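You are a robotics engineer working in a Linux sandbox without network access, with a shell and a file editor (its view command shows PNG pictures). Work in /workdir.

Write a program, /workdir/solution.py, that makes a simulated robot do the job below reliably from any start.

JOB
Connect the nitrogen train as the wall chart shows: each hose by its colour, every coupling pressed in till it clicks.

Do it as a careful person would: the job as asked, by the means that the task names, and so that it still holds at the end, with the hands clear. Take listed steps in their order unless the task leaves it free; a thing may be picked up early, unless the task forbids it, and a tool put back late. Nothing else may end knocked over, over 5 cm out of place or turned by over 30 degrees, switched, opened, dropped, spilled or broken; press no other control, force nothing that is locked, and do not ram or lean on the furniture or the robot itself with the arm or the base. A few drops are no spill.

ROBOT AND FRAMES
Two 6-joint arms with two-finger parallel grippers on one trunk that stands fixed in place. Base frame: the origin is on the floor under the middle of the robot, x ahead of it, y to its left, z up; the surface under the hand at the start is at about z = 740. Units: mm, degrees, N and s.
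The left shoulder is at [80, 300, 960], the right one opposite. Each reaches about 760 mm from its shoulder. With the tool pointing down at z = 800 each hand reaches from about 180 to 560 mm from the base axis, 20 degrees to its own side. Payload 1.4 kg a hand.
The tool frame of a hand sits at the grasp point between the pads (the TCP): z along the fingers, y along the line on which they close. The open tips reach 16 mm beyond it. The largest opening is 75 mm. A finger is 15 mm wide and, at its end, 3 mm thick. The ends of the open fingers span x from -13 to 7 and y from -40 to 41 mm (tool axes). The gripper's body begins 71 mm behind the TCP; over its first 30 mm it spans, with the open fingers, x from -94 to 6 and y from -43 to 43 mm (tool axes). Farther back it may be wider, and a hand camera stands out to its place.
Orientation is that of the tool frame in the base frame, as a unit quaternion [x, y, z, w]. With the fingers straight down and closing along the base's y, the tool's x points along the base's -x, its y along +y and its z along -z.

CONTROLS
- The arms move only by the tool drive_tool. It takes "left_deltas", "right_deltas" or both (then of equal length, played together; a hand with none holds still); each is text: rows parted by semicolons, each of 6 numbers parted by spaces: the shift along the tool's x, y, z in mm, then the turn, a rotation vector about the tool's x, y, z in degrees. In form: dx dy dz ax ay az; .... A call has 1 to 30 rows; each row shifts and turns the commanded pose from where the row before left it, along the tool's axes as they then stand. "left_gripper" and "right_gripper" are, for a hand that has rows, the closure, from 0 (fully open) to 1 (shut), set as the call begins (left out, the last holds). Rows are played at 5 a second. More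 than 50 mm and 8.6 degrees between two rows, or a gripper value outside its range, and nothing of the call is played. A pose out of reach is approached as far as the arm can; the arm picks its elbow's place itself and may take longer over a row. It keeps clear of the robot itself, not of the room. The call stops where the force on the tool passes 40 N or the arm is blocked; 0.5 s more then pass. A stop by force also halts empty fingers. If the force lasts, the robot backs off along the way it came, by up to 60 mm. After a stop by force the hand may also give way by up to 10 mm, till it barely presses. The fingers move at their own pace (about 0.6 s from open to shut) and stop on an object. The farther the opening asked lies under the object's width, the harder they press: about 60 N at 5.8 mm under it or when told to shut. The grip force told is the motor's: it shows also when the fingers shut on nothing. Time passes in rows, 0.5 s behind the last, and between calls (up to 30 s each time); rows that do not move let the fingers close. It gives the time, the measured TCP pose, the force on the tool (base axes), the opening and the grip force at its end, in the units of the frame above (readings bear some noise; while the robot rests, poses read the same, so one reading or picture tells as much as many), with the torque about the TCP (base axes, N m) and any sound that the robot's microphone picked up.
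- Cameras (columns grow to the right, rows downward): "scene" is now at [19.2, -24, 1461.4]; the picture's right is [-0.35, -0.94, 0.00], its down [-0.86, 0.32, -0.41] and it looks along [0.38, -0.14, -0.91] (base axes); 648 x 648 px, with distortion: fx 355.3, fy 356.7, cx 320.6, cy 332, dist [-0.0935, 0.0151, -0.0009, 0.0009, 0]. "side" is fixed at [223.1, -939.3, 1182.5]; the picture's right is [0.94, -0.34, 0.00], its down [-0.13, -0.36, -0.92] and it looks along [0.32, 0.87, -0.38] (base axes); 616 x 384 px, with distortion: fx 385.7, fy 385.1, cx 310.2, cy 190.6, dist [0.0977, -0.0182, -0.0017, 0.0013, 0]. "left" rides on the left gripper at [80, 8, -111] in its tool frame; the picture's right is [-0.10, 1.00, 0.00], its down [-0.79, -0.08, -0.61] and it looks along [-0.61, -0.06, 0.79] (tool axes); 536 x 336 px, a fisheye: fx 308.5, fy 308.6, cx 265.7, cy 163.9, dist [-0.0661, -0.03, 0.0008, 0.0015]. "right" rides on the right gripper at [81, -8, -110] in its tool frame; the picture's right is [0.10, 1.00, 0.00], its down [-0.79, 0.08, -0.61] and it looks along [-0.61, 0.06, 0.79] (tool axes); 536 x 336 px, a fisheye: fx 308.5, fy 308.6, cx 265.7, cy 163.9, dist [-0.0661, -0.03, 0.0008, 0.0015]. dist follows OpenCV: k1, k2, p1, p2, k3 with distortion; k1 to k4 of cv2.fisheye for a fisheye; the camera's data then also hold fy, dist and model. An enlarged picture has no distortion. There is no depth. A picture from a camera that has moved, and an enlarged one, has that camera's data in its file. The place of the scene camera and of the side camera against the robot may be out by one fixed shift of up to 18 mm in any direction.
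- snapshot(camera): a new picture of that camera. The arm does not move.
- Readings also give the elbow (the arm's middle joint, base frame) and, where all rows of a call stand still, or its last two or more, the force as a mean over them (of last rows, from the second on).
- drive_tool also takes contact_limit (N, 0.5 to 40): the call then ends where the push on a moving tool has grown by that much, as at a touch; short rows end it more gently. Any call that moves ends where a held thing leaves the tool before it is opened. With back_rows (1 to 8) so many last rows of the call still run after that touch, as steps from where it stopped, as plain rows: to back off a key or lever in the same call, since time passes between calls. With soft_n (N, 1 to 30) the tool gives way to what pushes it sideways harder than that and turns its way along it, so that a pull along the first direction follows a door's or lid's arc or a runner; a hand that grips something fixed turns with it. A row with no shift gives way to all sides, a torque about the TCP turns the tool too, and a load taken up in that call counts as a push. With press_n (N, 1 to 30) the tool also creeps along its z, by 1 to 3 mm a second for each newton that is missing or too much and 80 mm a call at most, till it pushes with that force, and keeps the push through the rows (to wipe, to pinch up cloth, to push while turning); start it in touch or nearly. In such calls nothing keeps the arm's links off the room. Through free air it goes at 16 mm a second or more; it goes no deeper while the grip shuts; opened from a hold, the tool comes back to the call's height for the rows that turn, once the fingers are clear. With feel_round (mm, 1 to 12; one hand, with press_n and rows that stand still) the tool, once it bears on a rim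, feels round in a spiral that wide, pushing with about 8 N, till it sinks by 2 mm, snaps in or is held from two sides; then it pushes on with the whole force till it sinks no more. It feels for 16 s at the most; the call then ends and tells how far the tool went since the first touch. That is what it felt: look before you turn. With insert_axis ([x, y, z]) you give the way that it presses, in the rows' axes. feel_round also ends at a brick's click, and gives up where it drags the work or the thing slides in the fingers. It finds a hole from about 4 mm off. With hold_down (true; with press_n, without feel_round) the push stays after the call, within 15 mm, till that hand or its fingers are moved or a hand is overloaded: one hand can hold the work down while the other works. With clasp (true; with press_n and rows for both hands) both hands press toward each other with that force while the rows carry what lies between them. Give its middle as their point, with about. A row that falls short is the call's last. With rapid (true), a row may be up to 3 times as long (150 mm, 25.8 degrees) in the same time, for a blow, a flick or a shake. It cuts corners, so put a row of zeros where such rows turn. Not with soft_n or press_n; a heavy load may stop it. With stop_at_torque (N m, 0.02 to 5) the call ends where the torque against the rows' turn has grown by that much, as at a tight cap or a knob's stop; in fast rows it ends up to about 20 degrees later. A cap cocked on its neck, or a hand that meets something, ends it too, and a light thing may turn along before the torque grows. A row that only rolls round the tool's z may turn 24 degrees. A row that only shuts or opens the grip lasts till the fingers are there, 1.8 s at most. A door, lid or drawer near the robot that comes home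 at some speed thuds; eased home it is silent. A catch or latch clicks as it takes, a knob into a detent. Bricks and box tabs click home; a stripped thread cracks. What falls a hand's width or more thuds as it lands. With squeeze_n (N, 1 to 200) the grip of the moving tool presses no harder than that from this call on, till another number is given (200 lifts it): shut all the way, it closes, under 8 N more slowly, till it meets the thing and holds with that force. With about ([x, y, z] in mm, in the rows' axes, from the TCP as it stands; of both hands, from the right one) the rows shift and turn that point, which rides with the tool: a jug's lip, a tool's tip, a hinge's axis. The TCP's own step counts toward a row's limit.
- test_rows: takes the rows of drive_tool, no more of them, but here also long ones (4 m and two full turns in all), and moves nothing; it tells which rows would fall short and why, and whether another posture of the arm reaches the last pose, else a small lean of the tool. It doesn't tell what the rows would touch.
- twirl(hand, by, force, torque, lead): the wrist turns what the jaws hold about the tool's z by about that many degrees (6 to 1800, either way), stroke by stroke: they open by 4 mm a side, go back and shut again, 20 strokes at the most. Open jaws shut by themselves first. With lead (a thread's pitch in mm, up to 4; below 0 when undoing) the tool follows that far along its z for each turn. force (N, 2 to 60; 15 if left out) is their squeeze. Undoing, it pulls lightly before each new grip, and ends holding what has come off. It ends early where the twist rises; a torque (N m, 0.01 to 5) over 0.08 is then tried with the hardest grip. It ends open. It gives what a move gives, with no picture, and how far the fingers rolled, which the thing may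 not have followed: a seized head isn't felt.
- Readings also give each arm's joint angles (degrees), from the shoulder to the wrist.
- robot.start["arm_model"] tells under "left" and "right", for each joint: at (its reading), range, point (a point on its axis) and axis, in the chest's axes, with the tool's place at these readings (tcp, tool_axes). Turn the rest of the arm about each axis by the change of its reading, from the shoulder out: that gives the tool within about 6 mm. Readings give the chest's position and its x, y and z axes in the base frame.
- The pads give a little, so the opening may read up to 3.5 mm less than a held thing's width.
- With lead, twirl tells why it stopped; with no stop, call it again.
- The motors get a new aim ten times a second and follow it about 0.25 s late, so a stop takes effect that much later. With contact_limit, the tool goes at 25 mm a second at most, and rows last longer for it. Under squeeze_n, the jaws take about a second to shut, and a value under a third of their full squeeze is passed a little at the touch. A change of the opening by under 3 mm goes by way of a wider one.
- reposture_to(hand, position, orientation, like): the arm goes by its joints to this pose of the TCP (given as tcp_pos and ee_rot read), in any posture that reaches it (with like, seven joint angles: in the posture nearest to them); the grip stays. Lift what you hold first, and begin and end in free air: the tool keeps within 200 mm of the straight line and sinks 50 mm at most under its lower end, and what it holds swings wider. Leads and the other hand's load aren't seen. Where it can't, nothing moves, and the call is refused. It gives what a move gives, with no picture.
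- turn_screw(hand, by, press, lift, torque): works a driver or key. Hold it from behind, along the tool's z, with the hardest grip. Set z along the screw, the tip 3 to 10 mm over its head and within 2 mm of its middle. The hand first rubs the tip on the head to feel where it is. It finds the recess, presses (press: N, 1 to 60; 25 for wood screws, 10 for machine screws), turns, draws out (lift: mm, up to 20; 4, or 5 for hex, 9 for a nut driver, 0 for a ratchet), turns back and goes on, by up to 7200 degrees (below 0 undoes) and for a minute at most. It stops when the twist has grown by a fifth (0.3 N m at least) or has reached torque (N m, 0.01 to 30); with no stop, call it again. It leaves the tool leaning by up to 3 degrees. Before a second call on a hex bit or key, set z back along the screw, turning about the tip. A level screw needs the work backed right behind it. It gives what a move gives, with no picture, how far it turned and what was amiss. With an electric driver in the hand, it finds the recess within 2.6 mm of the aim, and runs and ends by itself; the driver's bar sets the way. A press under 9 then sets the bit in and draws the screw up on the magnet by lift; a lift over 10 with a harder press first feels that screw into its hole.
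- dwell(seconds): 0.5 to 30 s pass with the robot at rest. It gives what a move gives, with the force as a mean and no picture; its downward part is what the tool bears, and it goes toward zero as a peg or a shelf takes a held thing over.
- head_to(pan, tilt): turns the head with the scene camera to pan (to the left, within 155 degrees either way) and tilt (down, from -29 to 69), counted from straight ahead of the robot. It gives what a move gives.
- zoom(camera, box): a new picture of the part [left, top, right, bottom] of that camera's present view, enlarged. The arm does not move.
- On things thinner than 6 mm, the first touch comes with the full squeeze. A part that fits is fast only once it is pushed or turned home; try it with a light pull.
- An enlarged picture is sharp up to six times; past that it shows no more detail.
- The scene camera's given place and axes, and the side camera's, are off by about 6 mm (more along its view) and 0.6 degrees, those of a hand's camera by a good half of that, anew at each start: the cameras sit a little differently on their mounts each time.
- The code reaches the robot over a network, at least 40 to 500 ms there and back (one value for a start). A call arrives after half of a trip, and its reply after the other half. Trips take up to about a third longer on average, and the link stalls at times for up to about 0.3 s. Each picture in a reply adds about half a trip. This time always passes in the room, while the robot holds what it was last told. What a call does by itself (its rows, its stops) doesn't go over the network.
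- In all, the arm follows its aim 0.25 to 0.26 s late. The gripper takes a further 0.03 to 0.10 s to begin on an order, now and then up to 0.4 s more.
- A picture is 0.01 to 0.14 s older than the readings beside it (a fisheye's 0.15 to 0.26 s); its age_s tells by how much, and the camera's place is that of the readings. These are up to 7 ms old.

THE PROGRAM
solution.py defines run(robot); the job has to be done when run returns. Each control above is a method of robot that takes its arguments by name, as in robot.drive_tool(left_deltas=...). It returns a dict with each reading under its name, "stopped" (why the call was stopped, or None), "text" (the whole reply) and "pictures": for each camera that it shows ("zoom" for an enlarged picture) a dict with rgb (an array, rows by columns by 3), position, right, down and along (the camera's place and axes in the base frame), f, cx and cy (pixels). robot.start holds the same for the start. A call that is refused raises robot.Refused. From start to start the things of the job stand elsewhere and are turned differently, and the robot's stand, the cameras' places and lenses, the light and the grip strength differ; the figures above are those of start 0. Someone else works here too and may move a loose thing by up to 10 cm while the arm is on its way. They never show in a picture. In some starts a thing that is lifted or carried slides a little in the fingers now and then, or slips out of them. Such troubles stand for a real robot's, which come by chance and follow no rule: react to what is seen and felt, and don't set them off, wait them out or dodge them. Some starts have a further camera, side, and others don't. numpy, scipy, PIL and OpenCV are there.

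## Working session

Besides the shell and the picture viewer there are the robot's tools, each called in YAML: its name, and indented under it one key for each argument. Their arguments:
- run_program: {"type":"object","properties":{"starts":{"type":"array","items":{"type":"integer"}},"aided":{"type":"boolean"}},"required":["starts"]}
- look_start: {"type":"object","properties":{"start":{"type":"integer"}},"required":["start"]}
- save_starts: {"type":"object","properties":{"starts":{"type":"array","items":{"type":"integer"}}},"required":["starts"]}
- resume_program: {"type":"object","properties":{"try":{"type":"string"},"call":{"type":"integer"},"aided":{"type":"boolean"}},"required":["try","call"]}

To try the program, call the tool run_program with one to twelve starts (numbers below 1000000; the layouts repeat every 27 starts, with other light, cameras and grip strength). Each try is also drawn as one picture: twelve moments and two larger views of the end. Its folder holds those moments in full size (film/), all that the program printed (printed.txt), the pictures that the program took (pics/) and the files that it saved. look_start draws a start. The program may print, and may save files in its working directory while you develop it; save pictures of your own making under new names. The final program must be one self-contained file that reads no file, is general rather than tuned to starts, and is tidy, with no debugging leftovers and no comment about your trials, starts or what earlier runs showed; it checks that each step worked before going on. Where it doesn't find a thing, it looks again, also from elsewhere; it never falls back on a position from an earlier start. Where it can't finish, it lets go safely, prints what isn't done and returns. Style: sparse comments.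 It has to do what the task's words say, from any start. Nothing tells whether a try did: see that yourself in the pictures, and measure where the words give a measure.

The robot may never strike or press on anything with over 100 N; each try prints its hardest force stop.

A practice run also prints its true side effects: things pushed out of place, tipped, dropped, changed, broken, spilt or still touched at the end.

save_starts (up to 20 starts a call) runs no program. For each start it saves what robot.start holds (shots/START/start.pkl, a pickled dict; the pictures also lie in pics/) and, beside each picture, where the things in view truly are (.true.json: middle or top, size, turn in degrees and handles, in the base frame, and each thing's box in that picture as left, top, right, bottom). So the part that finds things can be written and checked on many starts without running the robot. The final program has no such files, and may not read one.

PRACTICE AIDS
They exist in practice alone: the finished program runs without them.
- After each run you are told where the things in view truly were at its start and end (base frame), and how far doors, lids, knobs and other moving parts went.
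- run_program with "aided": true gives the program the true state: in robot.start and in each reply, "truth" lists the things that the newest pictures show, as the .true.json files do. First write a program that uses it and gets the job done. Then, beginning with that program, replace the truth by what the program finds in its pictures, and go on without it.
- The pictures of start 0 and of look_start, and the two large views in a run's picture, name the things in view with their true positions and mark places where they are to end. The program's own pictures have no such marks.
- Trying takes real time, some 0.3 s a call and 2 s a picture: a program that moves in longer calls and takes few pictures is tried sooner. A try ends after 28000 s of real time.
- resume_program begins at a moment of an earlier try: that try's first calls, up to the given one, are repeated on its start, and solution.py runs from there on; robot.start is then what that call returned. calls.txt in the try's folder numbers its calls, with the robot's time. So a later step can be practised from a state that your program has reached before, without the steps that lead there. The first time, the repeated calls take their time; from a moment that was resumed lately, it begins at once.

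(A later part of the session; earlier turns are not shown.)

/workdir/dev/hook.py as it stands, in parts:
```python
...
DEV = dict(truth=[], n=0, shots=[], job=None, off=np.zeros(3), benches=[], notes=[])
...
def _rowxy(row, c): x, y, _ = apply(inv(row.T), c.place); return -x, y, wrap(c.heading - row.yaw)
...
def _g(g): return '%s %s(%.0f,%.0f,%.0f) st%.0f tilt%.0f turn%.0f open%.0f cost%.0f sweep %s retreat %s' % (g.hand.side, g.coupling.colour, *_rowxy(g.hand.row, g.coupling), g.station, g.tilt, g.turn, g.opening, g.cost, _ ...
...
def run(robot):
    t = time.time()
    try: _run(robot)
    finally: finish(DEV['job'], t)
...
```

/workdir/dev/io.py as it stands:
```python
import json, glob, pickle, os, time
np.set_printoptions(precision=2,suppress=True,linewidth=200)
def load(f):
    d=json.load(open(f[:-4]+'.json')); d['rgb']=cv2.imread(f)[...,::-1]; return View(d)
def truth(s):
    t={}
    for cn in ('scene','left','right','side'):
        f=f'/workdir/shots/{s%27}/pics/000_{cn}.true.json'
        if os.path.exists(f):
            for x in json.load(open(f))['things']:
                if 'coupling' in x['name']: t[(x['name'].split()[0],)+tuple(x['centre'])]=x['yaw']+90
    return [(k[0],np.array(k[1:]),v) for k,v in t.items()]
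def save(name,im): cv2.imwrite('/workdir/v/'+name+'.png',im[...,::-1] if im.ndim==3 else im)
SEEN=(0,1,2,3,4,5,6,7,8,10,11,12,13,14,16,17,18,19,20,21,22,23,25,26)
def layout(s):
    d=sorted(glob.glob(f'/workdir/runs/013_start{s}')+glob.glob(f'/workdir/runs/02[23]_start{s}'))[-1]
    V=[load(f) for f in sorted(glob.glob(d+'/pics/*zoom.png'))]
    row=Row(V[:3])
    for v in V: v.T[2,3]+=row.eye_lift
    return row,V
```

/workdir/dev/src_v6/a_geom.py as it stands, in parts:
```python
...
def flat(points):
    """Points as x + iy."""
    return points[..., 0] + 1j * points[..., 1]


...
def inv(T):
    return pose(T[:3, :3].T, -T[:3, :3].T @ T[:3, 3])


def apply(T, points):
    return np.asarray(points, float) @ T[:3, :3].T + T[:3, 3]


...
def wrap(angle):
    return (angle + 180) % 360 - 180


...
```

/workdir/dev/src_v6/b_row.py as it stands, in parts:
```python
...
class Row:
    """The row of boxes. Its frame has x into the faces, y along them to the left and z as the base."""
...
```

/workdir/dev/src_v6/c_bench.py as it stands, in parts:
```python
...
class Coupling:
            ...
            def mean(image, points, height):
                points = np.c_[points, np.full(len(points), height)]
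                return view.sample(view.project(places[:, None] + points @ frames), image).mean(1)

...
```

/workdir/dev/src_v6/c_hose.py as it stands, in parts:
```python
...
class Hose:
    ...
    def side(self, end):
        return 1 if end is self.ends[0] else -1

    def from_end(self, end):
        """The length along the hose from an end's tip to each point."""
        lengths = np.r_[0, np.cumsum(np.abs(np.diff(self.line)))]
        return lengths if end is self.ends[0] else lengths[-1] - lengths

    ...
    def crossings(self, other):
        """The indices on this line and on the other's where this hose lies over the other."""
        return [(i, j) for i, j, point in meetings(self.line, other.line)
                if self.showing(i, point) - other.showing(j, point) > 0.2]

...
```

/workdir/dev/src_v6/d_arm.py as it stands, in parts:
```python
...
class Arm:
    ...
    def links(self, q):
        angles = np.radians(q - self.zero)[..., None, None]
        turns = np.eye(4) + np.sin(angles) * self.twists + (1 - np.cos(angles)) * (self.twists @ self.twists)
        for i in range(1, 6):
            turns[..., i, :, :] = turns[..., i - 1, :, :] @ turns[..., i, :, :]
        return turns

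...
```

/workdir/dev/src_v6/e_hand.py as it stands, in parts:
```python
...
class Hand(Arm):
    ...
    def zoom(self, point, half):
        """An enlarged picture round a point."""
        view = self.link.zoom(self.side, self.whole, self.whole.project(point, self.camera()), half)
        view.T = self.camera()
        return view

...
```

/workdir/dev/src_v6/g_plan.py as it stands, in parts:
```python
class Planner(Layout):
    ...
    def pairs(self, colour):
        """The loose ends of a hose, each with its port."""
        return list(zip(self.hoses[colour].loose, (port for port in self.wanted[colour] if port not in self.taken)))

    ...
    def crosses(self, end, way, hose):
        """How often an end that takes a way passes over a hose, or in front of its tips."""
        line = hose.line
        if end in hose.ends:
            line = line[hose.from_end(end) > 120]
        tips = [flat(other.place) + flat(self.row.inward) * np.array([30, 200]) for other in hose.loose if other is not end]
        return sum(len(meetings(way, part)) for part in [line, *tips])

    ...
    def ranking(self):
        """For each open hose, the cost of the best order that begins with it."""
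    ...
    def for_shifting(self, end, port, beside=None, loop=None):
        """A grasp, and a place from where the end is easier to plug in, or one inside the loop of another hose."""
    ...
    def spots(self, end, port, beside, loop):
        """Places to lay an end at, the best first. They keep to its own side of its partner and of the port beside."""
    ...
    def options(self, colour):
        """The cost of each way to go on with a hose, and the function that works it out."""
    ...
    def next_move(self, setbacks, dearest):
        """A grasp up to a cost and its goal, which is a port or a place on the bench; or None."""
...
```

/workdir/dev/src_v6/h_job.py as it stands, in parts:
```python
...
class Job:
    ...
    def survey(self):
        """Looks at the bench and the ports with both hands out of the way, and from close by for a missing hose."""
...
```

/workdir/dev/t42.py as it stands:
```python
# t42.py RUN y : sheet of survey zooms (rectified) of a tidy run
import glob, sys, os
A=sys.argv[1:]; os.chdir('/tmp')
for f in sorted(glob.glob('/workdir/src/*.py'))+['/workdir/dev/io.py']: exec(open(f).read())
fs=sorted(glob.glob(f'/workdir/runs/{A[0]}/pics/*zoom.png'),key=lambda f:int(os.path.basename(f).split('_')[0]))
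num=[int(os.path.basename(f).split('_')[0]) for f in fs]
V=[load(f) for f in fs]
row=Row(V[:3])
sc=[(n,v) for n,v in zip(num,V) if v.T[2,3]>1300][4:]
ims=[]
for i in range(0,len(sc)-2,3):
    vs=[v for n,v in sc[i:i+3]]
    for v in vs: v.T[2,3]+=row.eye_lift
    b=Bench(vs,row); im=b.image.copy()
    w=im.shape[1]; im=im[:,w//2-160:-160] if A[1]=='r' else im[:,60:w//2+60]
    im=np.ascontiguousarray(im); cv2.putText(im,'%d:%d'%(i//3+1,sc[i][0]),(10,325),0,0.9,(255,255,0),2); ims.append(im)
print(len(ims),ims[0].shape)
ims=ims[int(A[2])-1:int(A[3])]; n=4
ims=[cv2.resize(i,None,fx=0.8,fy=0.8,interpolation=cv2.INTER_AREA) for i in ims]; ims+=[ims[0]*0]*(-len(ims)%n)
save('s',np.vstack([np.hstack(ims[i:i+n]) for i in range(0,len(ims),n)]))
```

View /workdir/v/s.png

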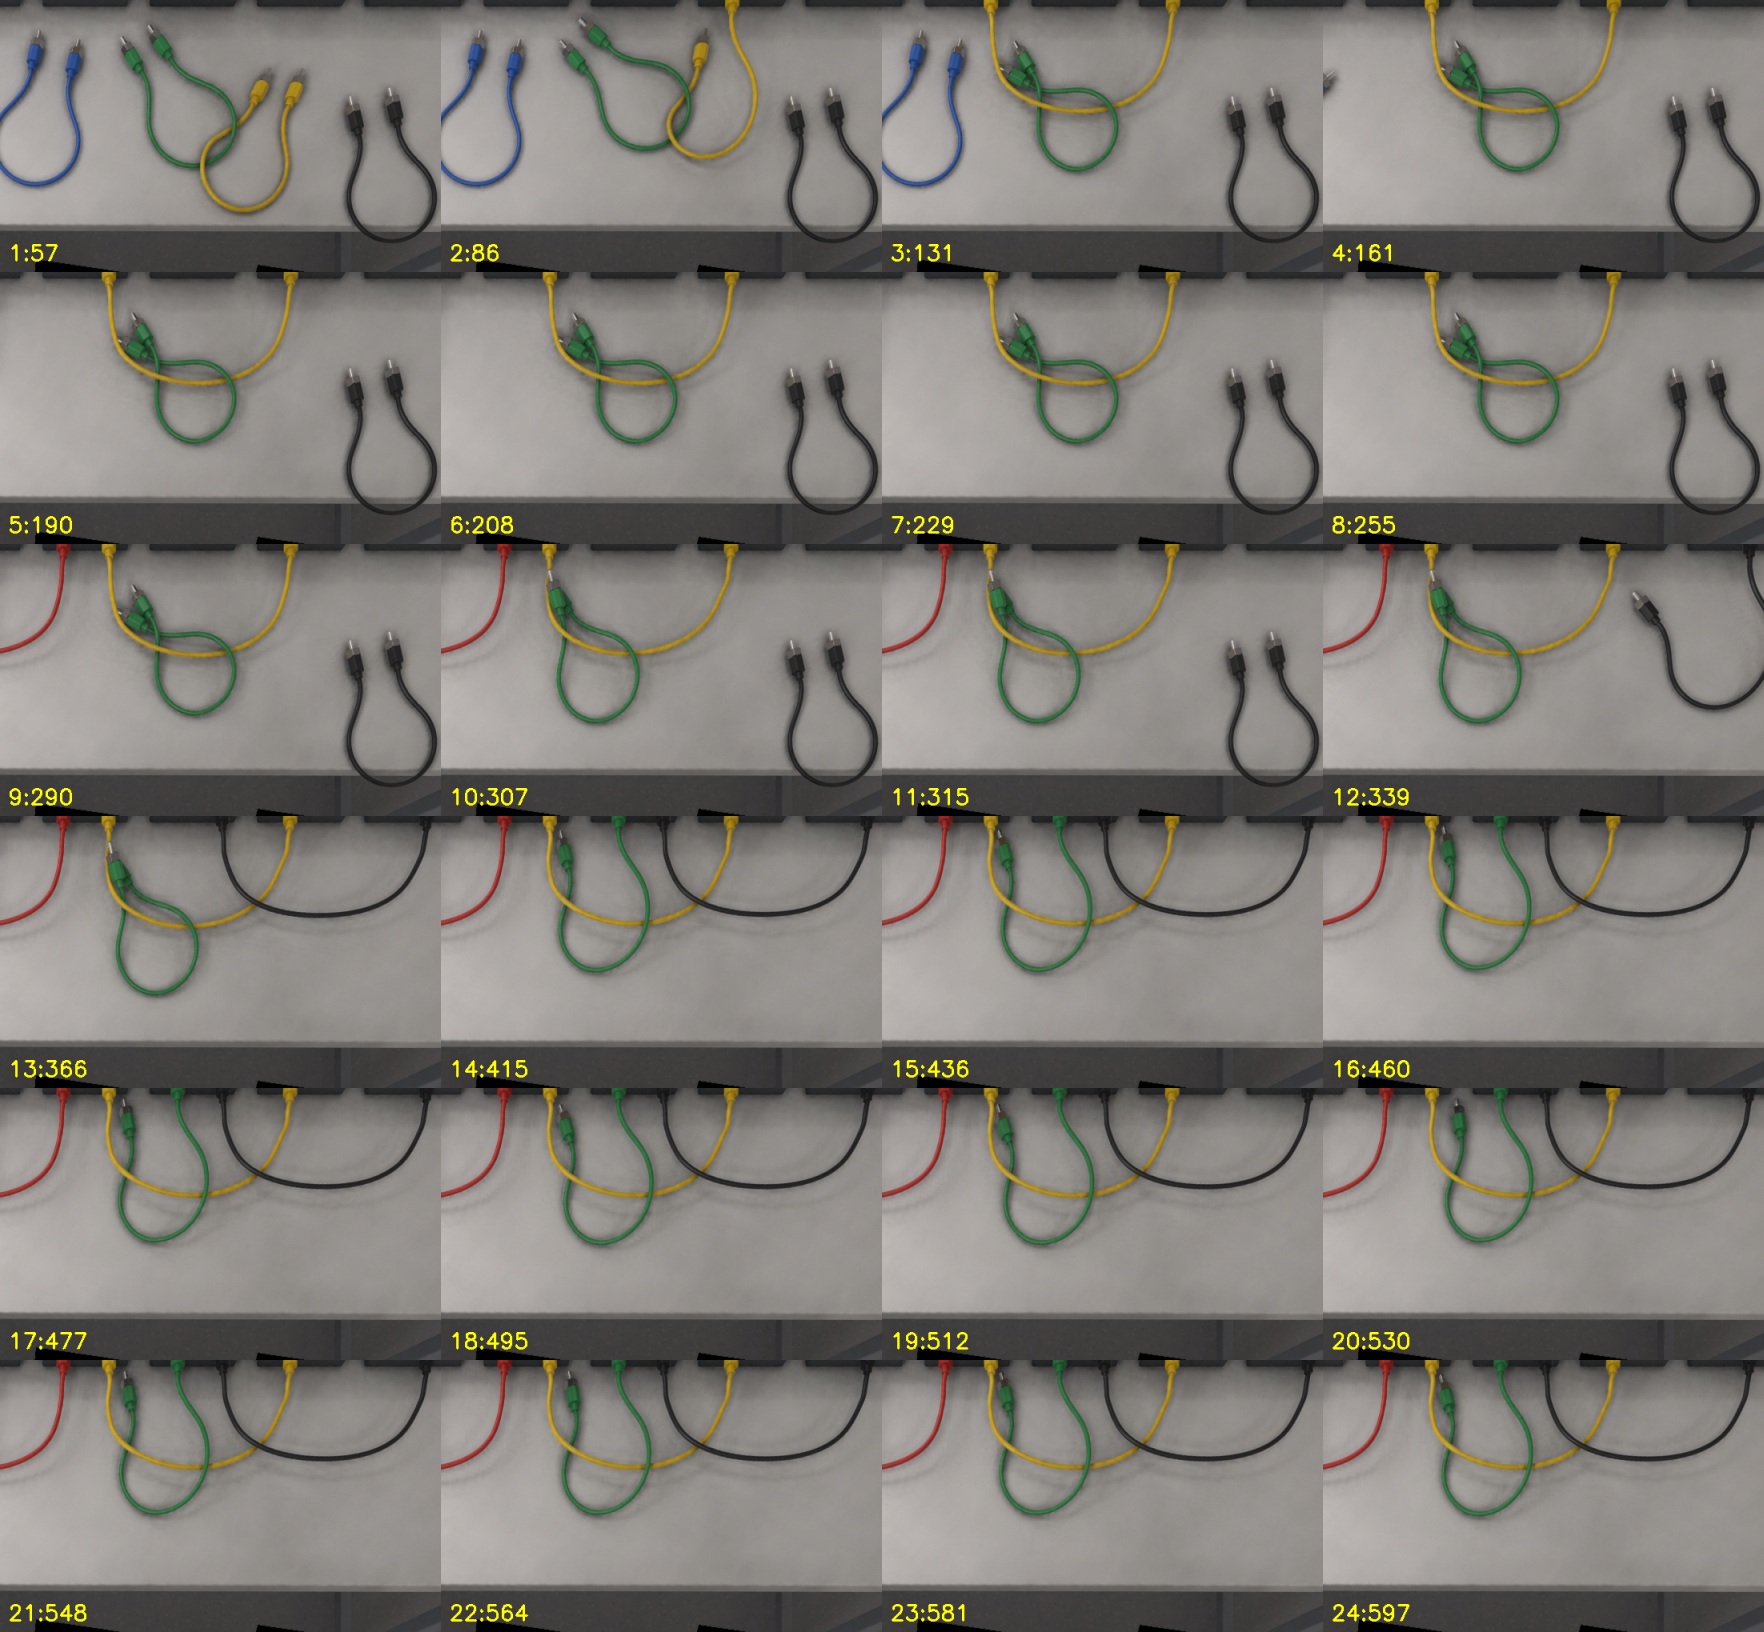

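```bash
cd /workdir && cat > dev/t47.py <<'E'
# t47.py RUN survey... : all options from a tidy run's pictures (nominal hands)
import glob, sys, os
A=sys.argv[1:]; os.chdir('/tmp')
for f in sorted(glob.glob('/workdir/src/*.py'))+['/workdir/dev/hook.py','/workdir/dev/io.py']: exec(open(f).read())
print=_print; _say=lambda *a:None
W={"blue": (0, 2), "red": (1, 3), "yellow": (4, 7), "green": (5, 8), "black": (6, 9)}
def tidy(run):
    fs=sorted(glob.glob(f'/workdir/runs/{run}/pics/*zoom.png'),key=lambda f:int(os.path.basename(f).split('_')[0]))
    row=Row([load(f) for f in fs[:3]]); sc=[f for f in fs if json.load(open(f[:-4]+'.json'))['position'][2]>1300][4:]
    st=pickle.load(open('/workdir/shots/%d/start.pkl'%(int(run.split('start')[1])%27),'rb'))
    def at(k):
        V=[load(f) for f in sc[3*k-3:3*k]]
        for v in V: v.T[2,3]+=row.eye_lift
        job=Job(type('R',(),dict(start=st))); job.row=row; job.wanted=W; DEV['benches'].append(0)
        for h in job.hands: h.row=row
        job.park=lambda h:None; job.scene=lambda *a:V; job.close_looks=lambda:[]
        p=job.survey(); p.dearest=150
        return job,p
    return at
def goal(p,m): return m and ((np.round(apply(inv(p.row.T),m[1][:3,3])[:2]*[-1,1]),round(wrap(np.degrees(np.arctan2(m[1][1,0],m[1][0,0]))-p.row.yaw))) if np.ndim(m[1]) else m[1])
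if A:
    at=tidy(A[0])
    for k in map(int,A[1:]):
        job,p=at(k)
        print('survey',k,{c:round(v) for c,v in p.ranking().items()},{k:v for k,v in p.over.items() if v},[(round(l),e.colour) for l,e,_,_ in p.links()],np.round(p.row.y))
        m=p.next_move(Counter(),150); print('  NEXT',m and _g(m[0]),goal(p,m))
        for l,e,port,loop in p.links(): m=p.for_shifting(e,port,loop=loop); print('  link',_rowxy(p.row,e),m and _g(m[0]),goal(p,m),len(p.spots(e,port,None,loop)))
        if len(p.open)<3:
            for c in p.open:
                for cost,plan in p.options(c): m=plan(); print('  ',c,round(cost),plan.func.__name__,m and _g(m[0]),goal(p,m))
E
python3 dev/t47.py 049_start1019 1 9 13 14 15 24 2>&1 | cut -c1-260; for r in 028_start47 037_start236 037_start263 040_start398 041_start452; do [ -d runs/$r ] && grep -m2 "LAY\|PLUG" runs/$r/log.txt; done; ls runs | awk -F_start '$2%27==20'
```

```text
survey 1 {'blue': 259, 'red': 284, 'yellow': 259, 'green': 261, 'black': 342} {('yellow', 'green'): [np.int64(30)], ('green', 'yellow'): [np.int64(57)]} [] [  26.  -26. -135. -244. -296. -379. -431. -514. -566. -675.]
  NEXT left blue(63,-207,-10) st-3 tilt44 turn0 open32 cost-0 sweep None retreat (0,0) 0
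survey 9 {'green': 93, 'black': 118} {('red', 'blue'): [np.int64(44)], ('yellow', 'green'): [np.int64(23), np.int64(38)], ('green', 'yellow'): [np.int64(60)]} [] [  26.  -26. -135. -244. -296. -379. -431. -514. -566. -675.]
  NEXT right green(72,-343,32) st12 tilt44 turn0 open25 cost10 sweep None retreat (0,0) (array([  79., -271.]), 0)
   green 152 for_plugging right green(72,-343,32) st1 tilt44 turn0 open25 cost48 sweep None retreat (0,0) 5
   green 67 for_shifting right green(72,-343,32) st12 tilt44 turn0 open25 cost10 sweep None retreat (0,0) (array([  79., -271.]), 0)
   green 102 for_drawing right green(72,-343,32) st-100 tilt30 turn0 open22 cost38 sweep None retreat (-4,0) (array([ 126., -357.]), 32)
   green 159 for_plugging right green(92,-332,60) st1 tilt44 turn0 open25 cost125 sweep (0,0) retreat (-12,0) 8
   green 194 for_shifting right green(92,-332,60) st12 tilt44 turn0 open25 cost28 sweep (0,0) retreat (-12,0) (array([  79., -392.]), 0)
   green 229 for_drawing right green(92,-332,60) st-70 tilt44 turn0 open22 cost23 sweep None retreat (0,0) (array([ 100., -386.]), 60)
   black 7 for_plugging right black(147,-608,14) st-3 tilt44 turn0 open32 cost-8 sweep None retreat (0,0) 6
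   black 42 for_shifting right black(147,-608,14) st-3 tilt44 turn0 open32 cost-8 sweep None retreat (0,0) (array([ 139., -584.]), 0)
   black 1 for_plugging right black(136,-657,12) st-3 tilt44 turn0 open32 cost-9 sweep None retreat (0,0) 9
   black 36 for_shifting right black(136,-657,12) st-3 tilt44 turn0 open32 cost-9 sweep None retreat (0,0) (array([ 127., -681.]), 0)
survey 13 {'green': 109} {('red', 'blue'): [np.int64(43)], ('yellow', 'green'): [np.int64(16), np.int64(46)], ('green', 'yellow'): [np.int64(29)], ('black', 'yellow'): [np.int64(31)]} [] [  26.  -26. -135. -244. -296. -379. -431. -514. -566. -675.]
  NEXT right green(62,-312,38) st-6 tilt44 turn0 open32 cost6 sweep (0,0) retreat (-27,0) 5
   green 17 for_plugging right green(62,-312,38) st-6 tilt44 turn0 open32 cost6 sweep (0,0) retreat (-27,0) 5
   green 52 for_shifting right green(62,-312,38) st-26 tilt44 turn0 open22 cost10 sweep None retreat (-27,0) (array([  55., -336.]), 0)
   green 87 for_drawing right green(62,-312,38) st-70 tilt44 turn0 open22 cost24 sweep None retreat (0,0) (array([  87., -361.]), 38)
   green 160 for_plugging right green(139,-408,2) st-6 tilt44 turn0 open32 cost38 sweep (-21,-12) retreat (-39,-12) 8
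   green 195 for_shifting right green(139,-408,2) st12 tilt44 turn0 open32 cost15 sweep (0,0) retreat (0,0) (array([ 175., -420.]), 0)
   green 230 for_drawing right green(139,-408,2) st-100 tilt44 turn180 open22 cost36 sweep None retreat (0,0) (array([ 145., -353.]), 2)
survey 14 {'green': 67} {('red', 'blue'): [np.int64(43)], ('yellow', 'green'): [np.int64(29)], ('green', 'yellow'): [np.int64(57)], ('black', 'yellow'): [np.int64(31)]} [] [  26.  -26. -135. -244. -296. -379. -431. -514. -566. -675.]
  NEXT right green(43,-319,10) st-26 tilt44 turn0 open22 cost7 sweep None retreat (0,0) (array([  67., -331.]), 0)
   green 120 for_plugging None None
   green 25 for_shifting right green(43,-319,10) st-26 tilt44 turn0 open22 cost7 sweep None retreat (0,0) (array([  67., -331.]), 0)
   green 165 for_shifting right green(43,-319,10) st-26 tilt44 turn0 open22 cost7 sweep None retreat (0,0) (array([  67., -331.]), 0)
   green 70 for_drawing right green(43,-319,10) st-100 tilt44 turn0 open22 cost42 sweep (0,0) retreat (-13,0) (array([  98., -325.]), 10)
survey 15 {'green': 76} {('red', 'blue'): [np.int64(43)], ('yellow', 'green'): [np.int64(29)], ('green', 'yellow'): [np.int64(57)], ('black', 'yellow'): [np.int64(31)]} [] [  26.  -26. -135. -244. -296. -379. -431. -514. -566. -675.]
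  NEXT right green(42,-317,16) st-26 tilt44 turn0 open22 cost7 sweep None retreat (0,0) (array([  67., -329.]), 0)
   green 120 for_plugging None None
   green 25 for_shifting right green(42,-317,16) st-26 tilt44 turn0 open22 cost7 sweep None retreat (0,0) (array([  67., -329.]), 0)
   green 165 for_shifting right green(42,-317,16) st-26 tilt44 turn0 open22 cost7 sweep None retreat (0,0) (array([  67., -329.]), 0)
   green 70 for_drawing right green(42,-317,16) st-100 tilt44 turn0 open22 cost42 sweep (0,0) retreat (-14,0) (array([  97., -319.]), 16)
survey 24 {'green': 68} {('red', 'blue'): [np.int64(43)], ('yellow', 'green'): [np.int64(29)], ('green', 'yellow'): [np.int64(57)], ('black', 'yellow'): [np.int64(31)]} [] [  26.  -26. -135. -244. -296. -379. -431. -514. -566. -675.]
  NEXT right green(43,-318,16) st-26 tilt44 turn0 open22 cost7 sweep None retreat (0,0) (array([  67., -330.]), 0)
   green 120 for_plugging None None
   green 25 for_shifting right green(43,-318,16) st-26 tilt44 turn0 open22 cost7 sweep None retreat (0,0) (array([  67., -330.]), 0)
   green 165 for_shifting right green(43,-318,16) st-26 tilt44 turn0 open22 cost7 sweep None retreat (0,0) (array([  67., -330.]), 0)
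   green 70 for_drawing right green(43,-318,16) st-100 tilt44 turn0 open22 cost42 sweep (0,0) retreat (-10,0) (array([  98., -322.]), 16)
[47 61s] LAY right green(53,-365,36) st-3 tilt44 turn0 open32 cost-3 sweep None retreat (0,0) route 4
[63 86s] LAY right yellow(109,-531,-20) st-3 tilt44 turn0 open32 cost-6 sweep None retreat (0,0) route 4
[55 74s] LAY right green(53,-366,37) st-3 tilt44 turn0 open32 cost-3 sweep None retreat (0,0) route 4
[70 97s] LAY right yellow(109,-531,-19) st-3 tilt44 turn0 open32 cost-6 sweep None retreat (0,0) route 4
[55 76s] LAY right green(53,-366,34) st-3 tilt44 turn0 open32 cost-3 sweep None retreat (0,0) route 4
[70 100s] LAY right yellow(107,-489,-28) st12 tilt44 turn0 open32 cost1 sweep None retreat (0,0) route 4
[47 54s] LAY right green(53,-365,36) st-3 tilt44 turn0 open32 cost-3 sweep None retreat (0,0) route 4
[62 76s] PLUG right yellow(109,-531,-20) st-3 tilt44 turn0 open32 cost-6 sweep None retreat (0,0) 7 False route 4
[47 55s] LAY right green(53,-366,36) st-3 tilt44 turn0 open32 cost-3 sweep None retreat (0,0) route 4
[63 78s] LAY right yellow(108,-532,-20) st-3 tilt44 turn0 open32 cost-6 sweep None retreat (0,0) route 4
013_start20
028_start47
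037_start236
037_start263
040_start398
041_start452
049_start1019
```

```bash
cd /workdir && cat > dev/t48.py <<'E'
import sys; B=sys.argv[1:]; sys.argv=sys.argv[:1]
exec(open('/workdir/dev/t47.py').read())
from multiprocessing import Pool
def one(run):
    try: job,p=tidy(run)(1)
    except Exception as e: return run,'ERR'
    out=[]
    for a,b in permutations(p.hoses,2):
        upper,lower=p.hoses[a],p.hoses[b]; over,under=p.over[a,b],[i for _,i in lower.crossings(upper)]
        if len(over)==len(under)==1:
            for end,port in p.pairs(a):
                L=upper.from_end(end)
                if L[over[0]]<L[under[0]]:
                    n=len(lower.line); cr=[p.crosses(end,np.array([flat(end.place),t]),upper) for t in (lower.line[n//4:-n//4].mean(),lower.line[n//5:-n//5].mean(),lower.line[n//6:-n//6].mean())]
                    m=p.for_shifting(end,port,loop=lower)
                    out.append('%s%d>%s L%.0f cr%s spot%s'%(a[:3],upper.side(end),b[:3],L[over[0]],''.join(map(str,cr)),m and p.crosses(end,np.array([flat(end.place),flat(m[1][:3,3])]),upper)))
    return run,' | '.join(out)+'   => '+str([(e.colour[:3],round(l)) for l,e,_,_ in p.links()])
runs=sorted((r for r in os.listdir('/workdir/runs') if int(r[:3]) in (38,39,40,41,43,48,49) and int(r.split('start')[1])%27 in (1,2,4,7,17,18,20,22,23,26,19,13)),key=lambda r:int(r.split('start')[1])%27)
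with Pool(4) as P:
    for run,o in P.map(one,runs): print(int(run.split('start')[1])%27,run[:3],o)
E
nproc; time OMP_NUM_THREADS=1 python3 dev/t48.py 2>&1 | cut -c1-220
```

```text
2
1 039 blu-1>gre L89 cr000 spot0 | gre-1>blu L179 cr000 spot0   => [('blu', 89), ('gre', 179)]
1 041 blu-1>gre L89 cr000 spot0 | gre-1>blu L179 cr000 spot0   => [('blu', 89), ('gre', 179)]
1 043 blu-1>gre L89 cr000 spot0 | gre-1>blu L174 cr000 spot0   => [('blu', 89), ('gre', 174)]
2 039 blu-1>gre L84 cr000 spot0 | gre-1>blu L174 cr000 spot0   => [('blu', 84), ('gre', 174)]
2 043 blu-1>gre L84 cr000 spot0 | gre-1>blu L169 cr000 spot0   => [('blu', 84), ('gre', 169)]
4 039 blu1>gre L179 cr000 spot1 | gre1>blu L84 cr000 spot0   => [('blu', 179), ('gre', 84)]
4 048 blu1>gre L184 cr000 spot1 | gre1>blu L89 cr000 spot0   => [('blu', 184), ('gre', 89)]
4 043 blu1>gre L184 cr000 spot1 | gre1>blu L84 cr000 spot0   => [('blu', 184), ('gre', 84)]
7 040    => []
7 041    => []
7 048    => []
7 043    => []
7 039    => []
7 041    => []
7 041    => []
13 041    => []
13 049    => []
13 038    => []
13 048    => []
17 038 yel1>gre L124 cr100 spot0 | gre1>yel L264 cr000 spot1   => [('gre', 264)]
17 038 yel1>gre L124 cr100 spot0 | gre1>yel L265 cr000 spot1   => [('gre', 265)]
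17 041 yel1>gre L124 cr100 spot0 | gre1>yel L266 cr000 spot1   => [('gre', 266)]
17 038 yel1>gre L129 cr100 spot0 | gre1>yel L267 cr000 spot1   => [('gre', 267)]
17 038 yel1>gre L124 cr100 spot0 | gre1>yel L265 cr000 spot1   => [('gre', 265)]
17 048 yel1>gre L124 cr100 spot0 | gre1>yel L265 cr000 spot1   => [('gre', 265)]
17 049 yel1>gre L124 cr100 spot0 | gre1>yel L267 cr000 spot1   => [('gre', 267)]
18 038 blu-1>gre L139 cr000 spot0 | yel-1>bla L139 cr000 spot0 | gre-1>blu L293 cr111 spot1 | bla-1>yel L295 cr111 spot1   => [('blu', 139), ('yel', 139)]
18 049 blu-1>gre L144 cr000 spot0 | yel-1>bla L134 cr000 spot0 | gre-1>blu L294 cr111 spot1 | bla-1>yel L299 cr111 spot1   => [('blu', 144), ('yel', 134)]
19 048 yel1>bla L247 cr111 spot1 | bla1>yel L64 cr000 spot0   => [('bla', 64)]
19 040 yel1>bla L244 cr111 spot1 | bla1>yel L59 cr000 spot0   => [('bla', 59)]
19 049 yel1>bla L242 cr111 spot1 | bla1>yel L64 cr000 spot0   => [('bla', 64)]
20 040 yel-1>gre L301 cr111 spot1 | gre-1>yel L179 cr111 spot0   => []
20 049 yel-1>gre L303 cr111 spot1 | gre-1>yel L174 cr111 spot0   => []
20 041 yel-1>gre L302 cr111 spot1 | gre-1>yel L174 cr111 spot0   => []
22 040 yel-1>gre L292 cr111 spot1 | yel1>bla L252 cr111 spot1 | gre-1>yel L134 cr000 spot0 | bla1>yel L104 cr000 spot0   => [('gre', 134), ('bla', 104)]
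22 049 yel-1>gre L289 cr111 spot1 | yel1>bla L249 cr111 spot1 | gre-1>yel L139 cr000 spot0 | bla1>yel L104 cr000 spot0   => [('gre', 139), ('bla', 104)]
23 049 yel-1>gre L204 cr000 spot0 | gre-1>yel L84 cr000 spot0   => [('yel', 204), ('gre', 84)]
23 040 yel-1>gre L199 cr000 spot0 | gre-1>yel L79 cr000 spot0   => [('yel', 199), ('gre', 79)]
23 041 yel-1>gre L199 cr000 spot0 | gre-1>yel L84 cr000 spot0   => [('yel', 199), ('gre', 84)]
23 041 yel-1>gre L199 cr000 spot0 | gre-1>yel L84 cr000 spot0   => [('yel', 199), ('gre', 84)]
26 040    => []
26 041    => []
26 048    => []
26 038    => []
real	1m27.561s
user	2m41.629s
sys	0m6.641s
```

```bash
cd /workdir && python3 dev/t42.py 049_start1021 r 1 28
```

```text
28 (340, 551, 3)
```

View /workdir/v/s.png

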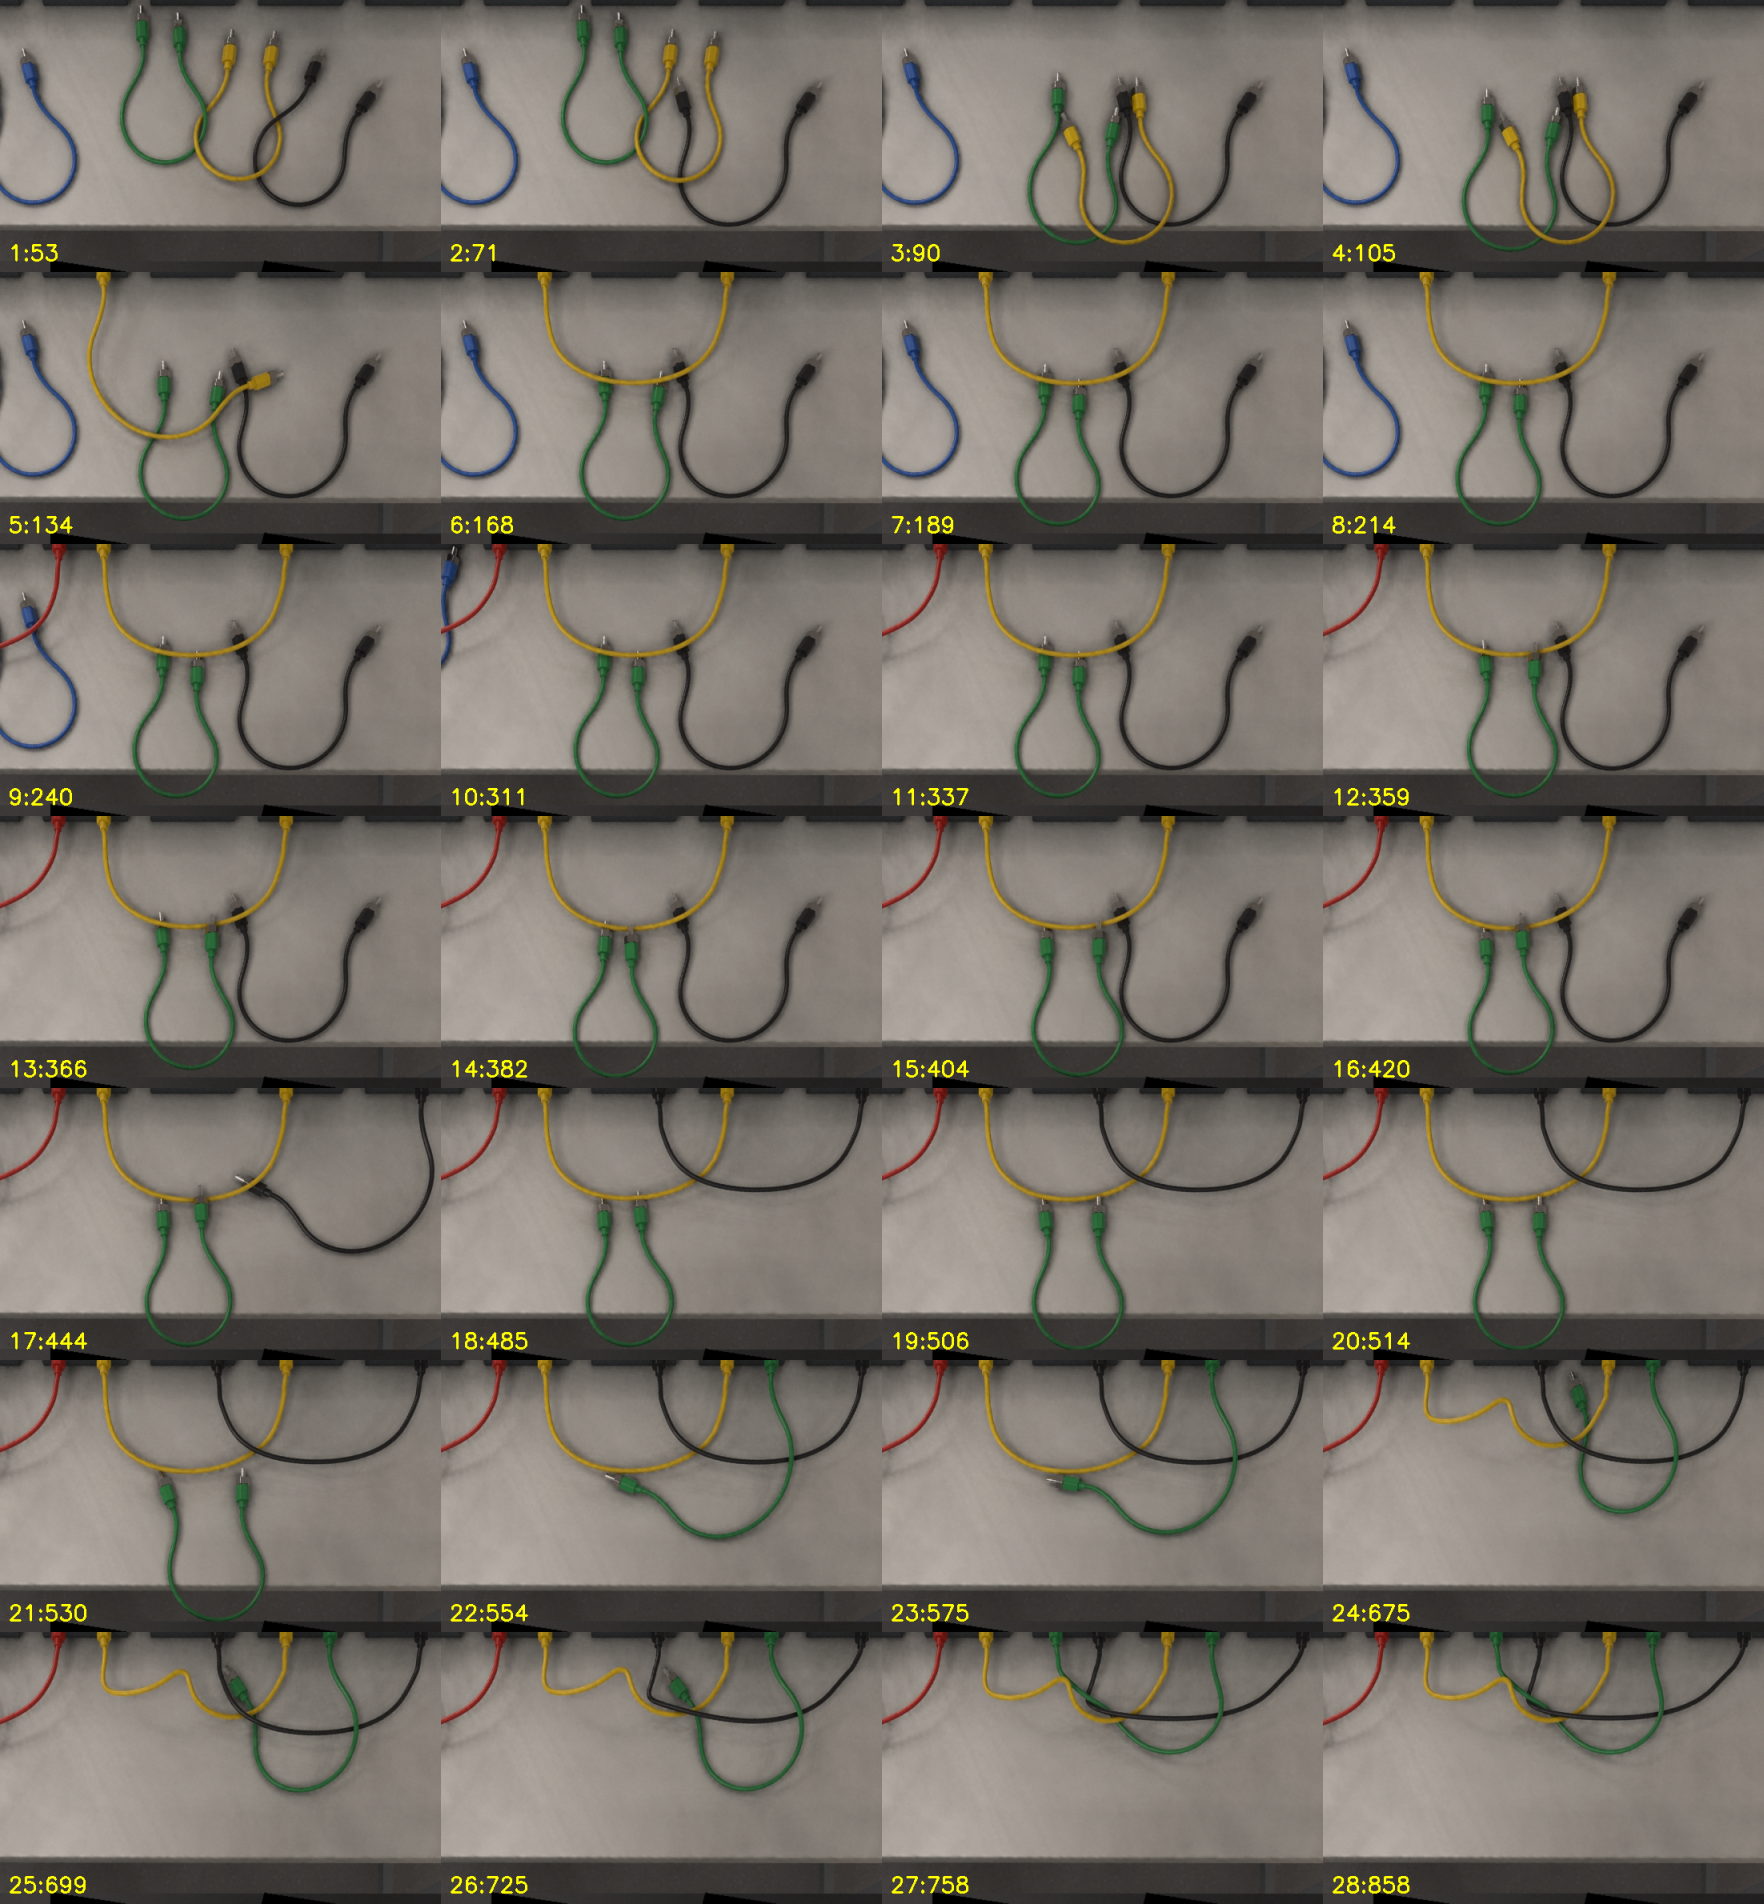

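```bash
cd /workdir && for r in $(ls runs | awk -F_start '$2%27==17 && $1+0>=28 && $1+0<=41'); do echo $r $(grep -m3 "LAY\|PLUG" runs/$r/log.txt | cut -d' ' -f3,5 | tr '\n' ' '); done; python3 dev/t47.py 049_start1021 2 7 11 13 14 15 18 19 2>&1 | grep -v "   black\|for_drawing" | sed 's/np.int64//g; s/tilt44 turn0 //; s/sweep None //; s/retreat (0,0)//; s/array//; s/\[  26.*//' | cut -c1-170
```

```text
028_start44 LAY yellow(79,-431,-4) PLUG blue(82,-202,-2) PLUG blue(106,-115,-56)
037_start233 LAY yellow(79,-431,-6) PLUG blue(81,-201,-2) PLUG blue(103,-117,-56)
037_start260 LAY yellow(79,-430,-8) PLUG blue(81,-201,-0) PLUG blue(104,-116,-56)
038_start287 LAY yellow(78,-430,-5) PLUG blue(81,-201,1) PLUG blue(104,-116,-55)
038_start314 LAY yellow(79,-431,-6) PLUG blue(82,-201,-2) PLUG blue(104,-117,-56)
038_start341 LAY yellow(79,-430,-5) PLUG blue(82,-201,-1) PLUG blue(103,-115,-55)
038_start368 LAY yellow(78,-431,-7) PLUG blue(83,-202,1) PLUG blue(106,-117,-55)
041_start449 LAY yellow(79,-430,-6) PLUG blue(82,-201,-0) PLUG blue(103,-121,-56)
survey 2 {'blue': 211, 'red': 214, 'yellow': 231, 'green': 211, 'black': 388} {('yellow', 'green'): [(32)], ('yellow', 'black'): [(48)], ('green', 'yellow'): [(64)]} [(13
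  NEXT right green(41,-388,1) st-3 open32 cost-1  (([ 163., -448.]), 0)
  link (np.float64(40.500146187247765), np.float64(-388.027035437267), np.float64(1.3803813414998274)) right green(41,-388,1) st-3 open32 cost-1  (([ 163., -448.]), 0) 25
survey 7 {'blue': 86, 'red': 89, 'green': 86, 'black': 136} {('yellow', 'green'): [(40)], ('yellow', 'black'): [(55)]} [] 
  NEXT left red(64,-52,31) st-3 open32 cost-6  1
survey 11 {'green': 34, 'black': 84} {('blue', 'red'): [(33)], ('red', 'blue'): [(40), (54)], ('yellow', 'green'): [(40)], ('yellow', 'black'): [(55)]} [] 
  NEXT right green(160,-410,-1) st-3 open32 cost1 retreat (-19,0) 8
   green 78 for_plugging right green(145,-367,-1) st-6 open32 cost13 sweep (-16,0) retreat (-34,0) 5
   green 113 for_shifting right green(145,-367,-1) st-3 open32 cost14 sweep (-16,0) retreat (-34,0) (([ 151., -331.]), 0)
   green 76 for_plugging right green(160,-410,-1) st-3 open32 cost1 retreat (-19,0) 8
   green 111 for_shifting right green(160,-410,-1) st-3 open32 cost1 retreat (-19,0) (([ 151., -434.]), 0)
survey 13 {'green': 38, 'black': 88} {('blue', 'red'): [(33)], ('red', 'blue'): [(40), (54)], ('yellow', 'green'): [(40)], ('yellow', 'black'): [(55)], ('green', 'yellow'
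  NEXT right green(152,-428,1) st-3 open32 cost1 retreat (-25,0) 8
   green 72 for_plugging right green(147,-367,3) st-6 open32 cost13 sweep (-16,0) retreat (-33,0) 5
   green 107 for_shifting right green(147,-367,3) st-3 open32 cost13 sweep (-16,0) retreat (-33,0) (([ 151., -307.]), 0)
   green 6 for_plugging right green(152,-428,1) st-3 open32 cost1 retreat (-25,0) 8
   green 41 for_shifting right green(152,-428,1) st-3 open32 cost1 retreat (-25,0) (([ 163., -404.]), 0)
survey 14 {'green': 33, 'black': 83} {('blue', 'red'): [(33)], ('red', 'blue'): [(40), (54)], ('yellow', 'green'): [(41)], ('yellow', 'black'): [(55)]} [] 
  NEXT right green(165,-402,-1) st-3 open32 cost1 retreat (-17,0) 8
   green 200 for_plugging right green(157,-368,-3) st-3 open32 cost2 retreat (-24,0) 5
   green 105 for_shifting right green(165,-402,-1) st-3 open32 cost1 retreat (-17,0) (([ 163., -438.]), 0)
   green 245 for_shifting right green(157,-368,-3) st-3 open32 cost2 retreat (-24,0) (([ 151., -320.]), 0)
   green 77 for_plugging right green(165,-402,-1) st-3 open32 cost1 retreat (-17,0) 8
   green 112 for_shifting right green(165,-402,-1) st-3 open32 cost1 retreat (-17,0) (([ 163., -438.]), 0)
survey 15 {'green': 34, 'black': 84} {('blue', 'red'): [(33)], ('red', 'blue'): [(40), (54)], ('yellow', 'green'): [(40)], ('yellow', 'black'): [(55)], ('green', 'yellow'
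  NEXT right green(160,-435,-1) st-3 open32 cost0 retreat (-19,0) 8
   green 70 for_plugging right green(159,-370,7) st-3 open32 cost2 retreat (-22,0) 5
   green 105 for_shifting right green(159,-370,7) st-3 open32 cost2 retreat (-22,0) (([ 151., -310.]), 0)
   green 5 for_plugging right green(160,-435,-1) st-3 open32 cost0 retreat (-19,0) 8
   green 40 for_shifting right green(160,-435,-1) st-3 open32 cost0 retreat (-19,0) (([ 151., -411.]), 0)
survey 18 {'green': 78} {('blue', 'red'): [(33)], ('red', 'blue'): [(40), (54)], ('yellow', 'green'): [(40), (46)], ('black', 'yellow'): [(32)]} [] 
  NEXT right green(156,-413,5) st-3 open32 cost1 retreat (-22,0) 8
   green 84 for_plugging right green(160,-368,5) st-3 open32 cost1 retreat (-19,0) 5
   green 119 for_shifting right green(160,-368,5) st-3 open32 cost1 retreat (-19,0) (([ 151., -308.]), 0)
   green 80 for_plugging right green(156,-413,5) st-3 open32 cost1 retreat (-22,0) 8
   green 115 for_shifting right green(156,-413,5) st-3 open32 cost1 retreat (-22,0) (([ 163., -437.]), 0)
survey 19 {'green': 73} {('blue', 'red'): [(33)], ('red', 'blue'): [(40), (54)], ('black', 'yellow'): [(32)]} [] 
  NEXT right green(163,-434,-1) st-3 open32 cost-0 retreat (-15,0) 8
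   green 7 for_plugging right green(162,-368,9) st-3 open32 cost2 retreat (-20,0) 5
   green 42 for_shifting right green(162,-368,9) st-3 open32 cost2 retreat (-20,0) (([ 151., -308.]), 0)
   green 9 for_plugging right green(163,-434,-1) st-3 open32 cost-0 retreat (-15,0) 8
   green 44 for_shifting right green(163,-434,-1) st-3 open32 cost-0 retreat (-15,0) (([ 163., -470.]), 0)
```

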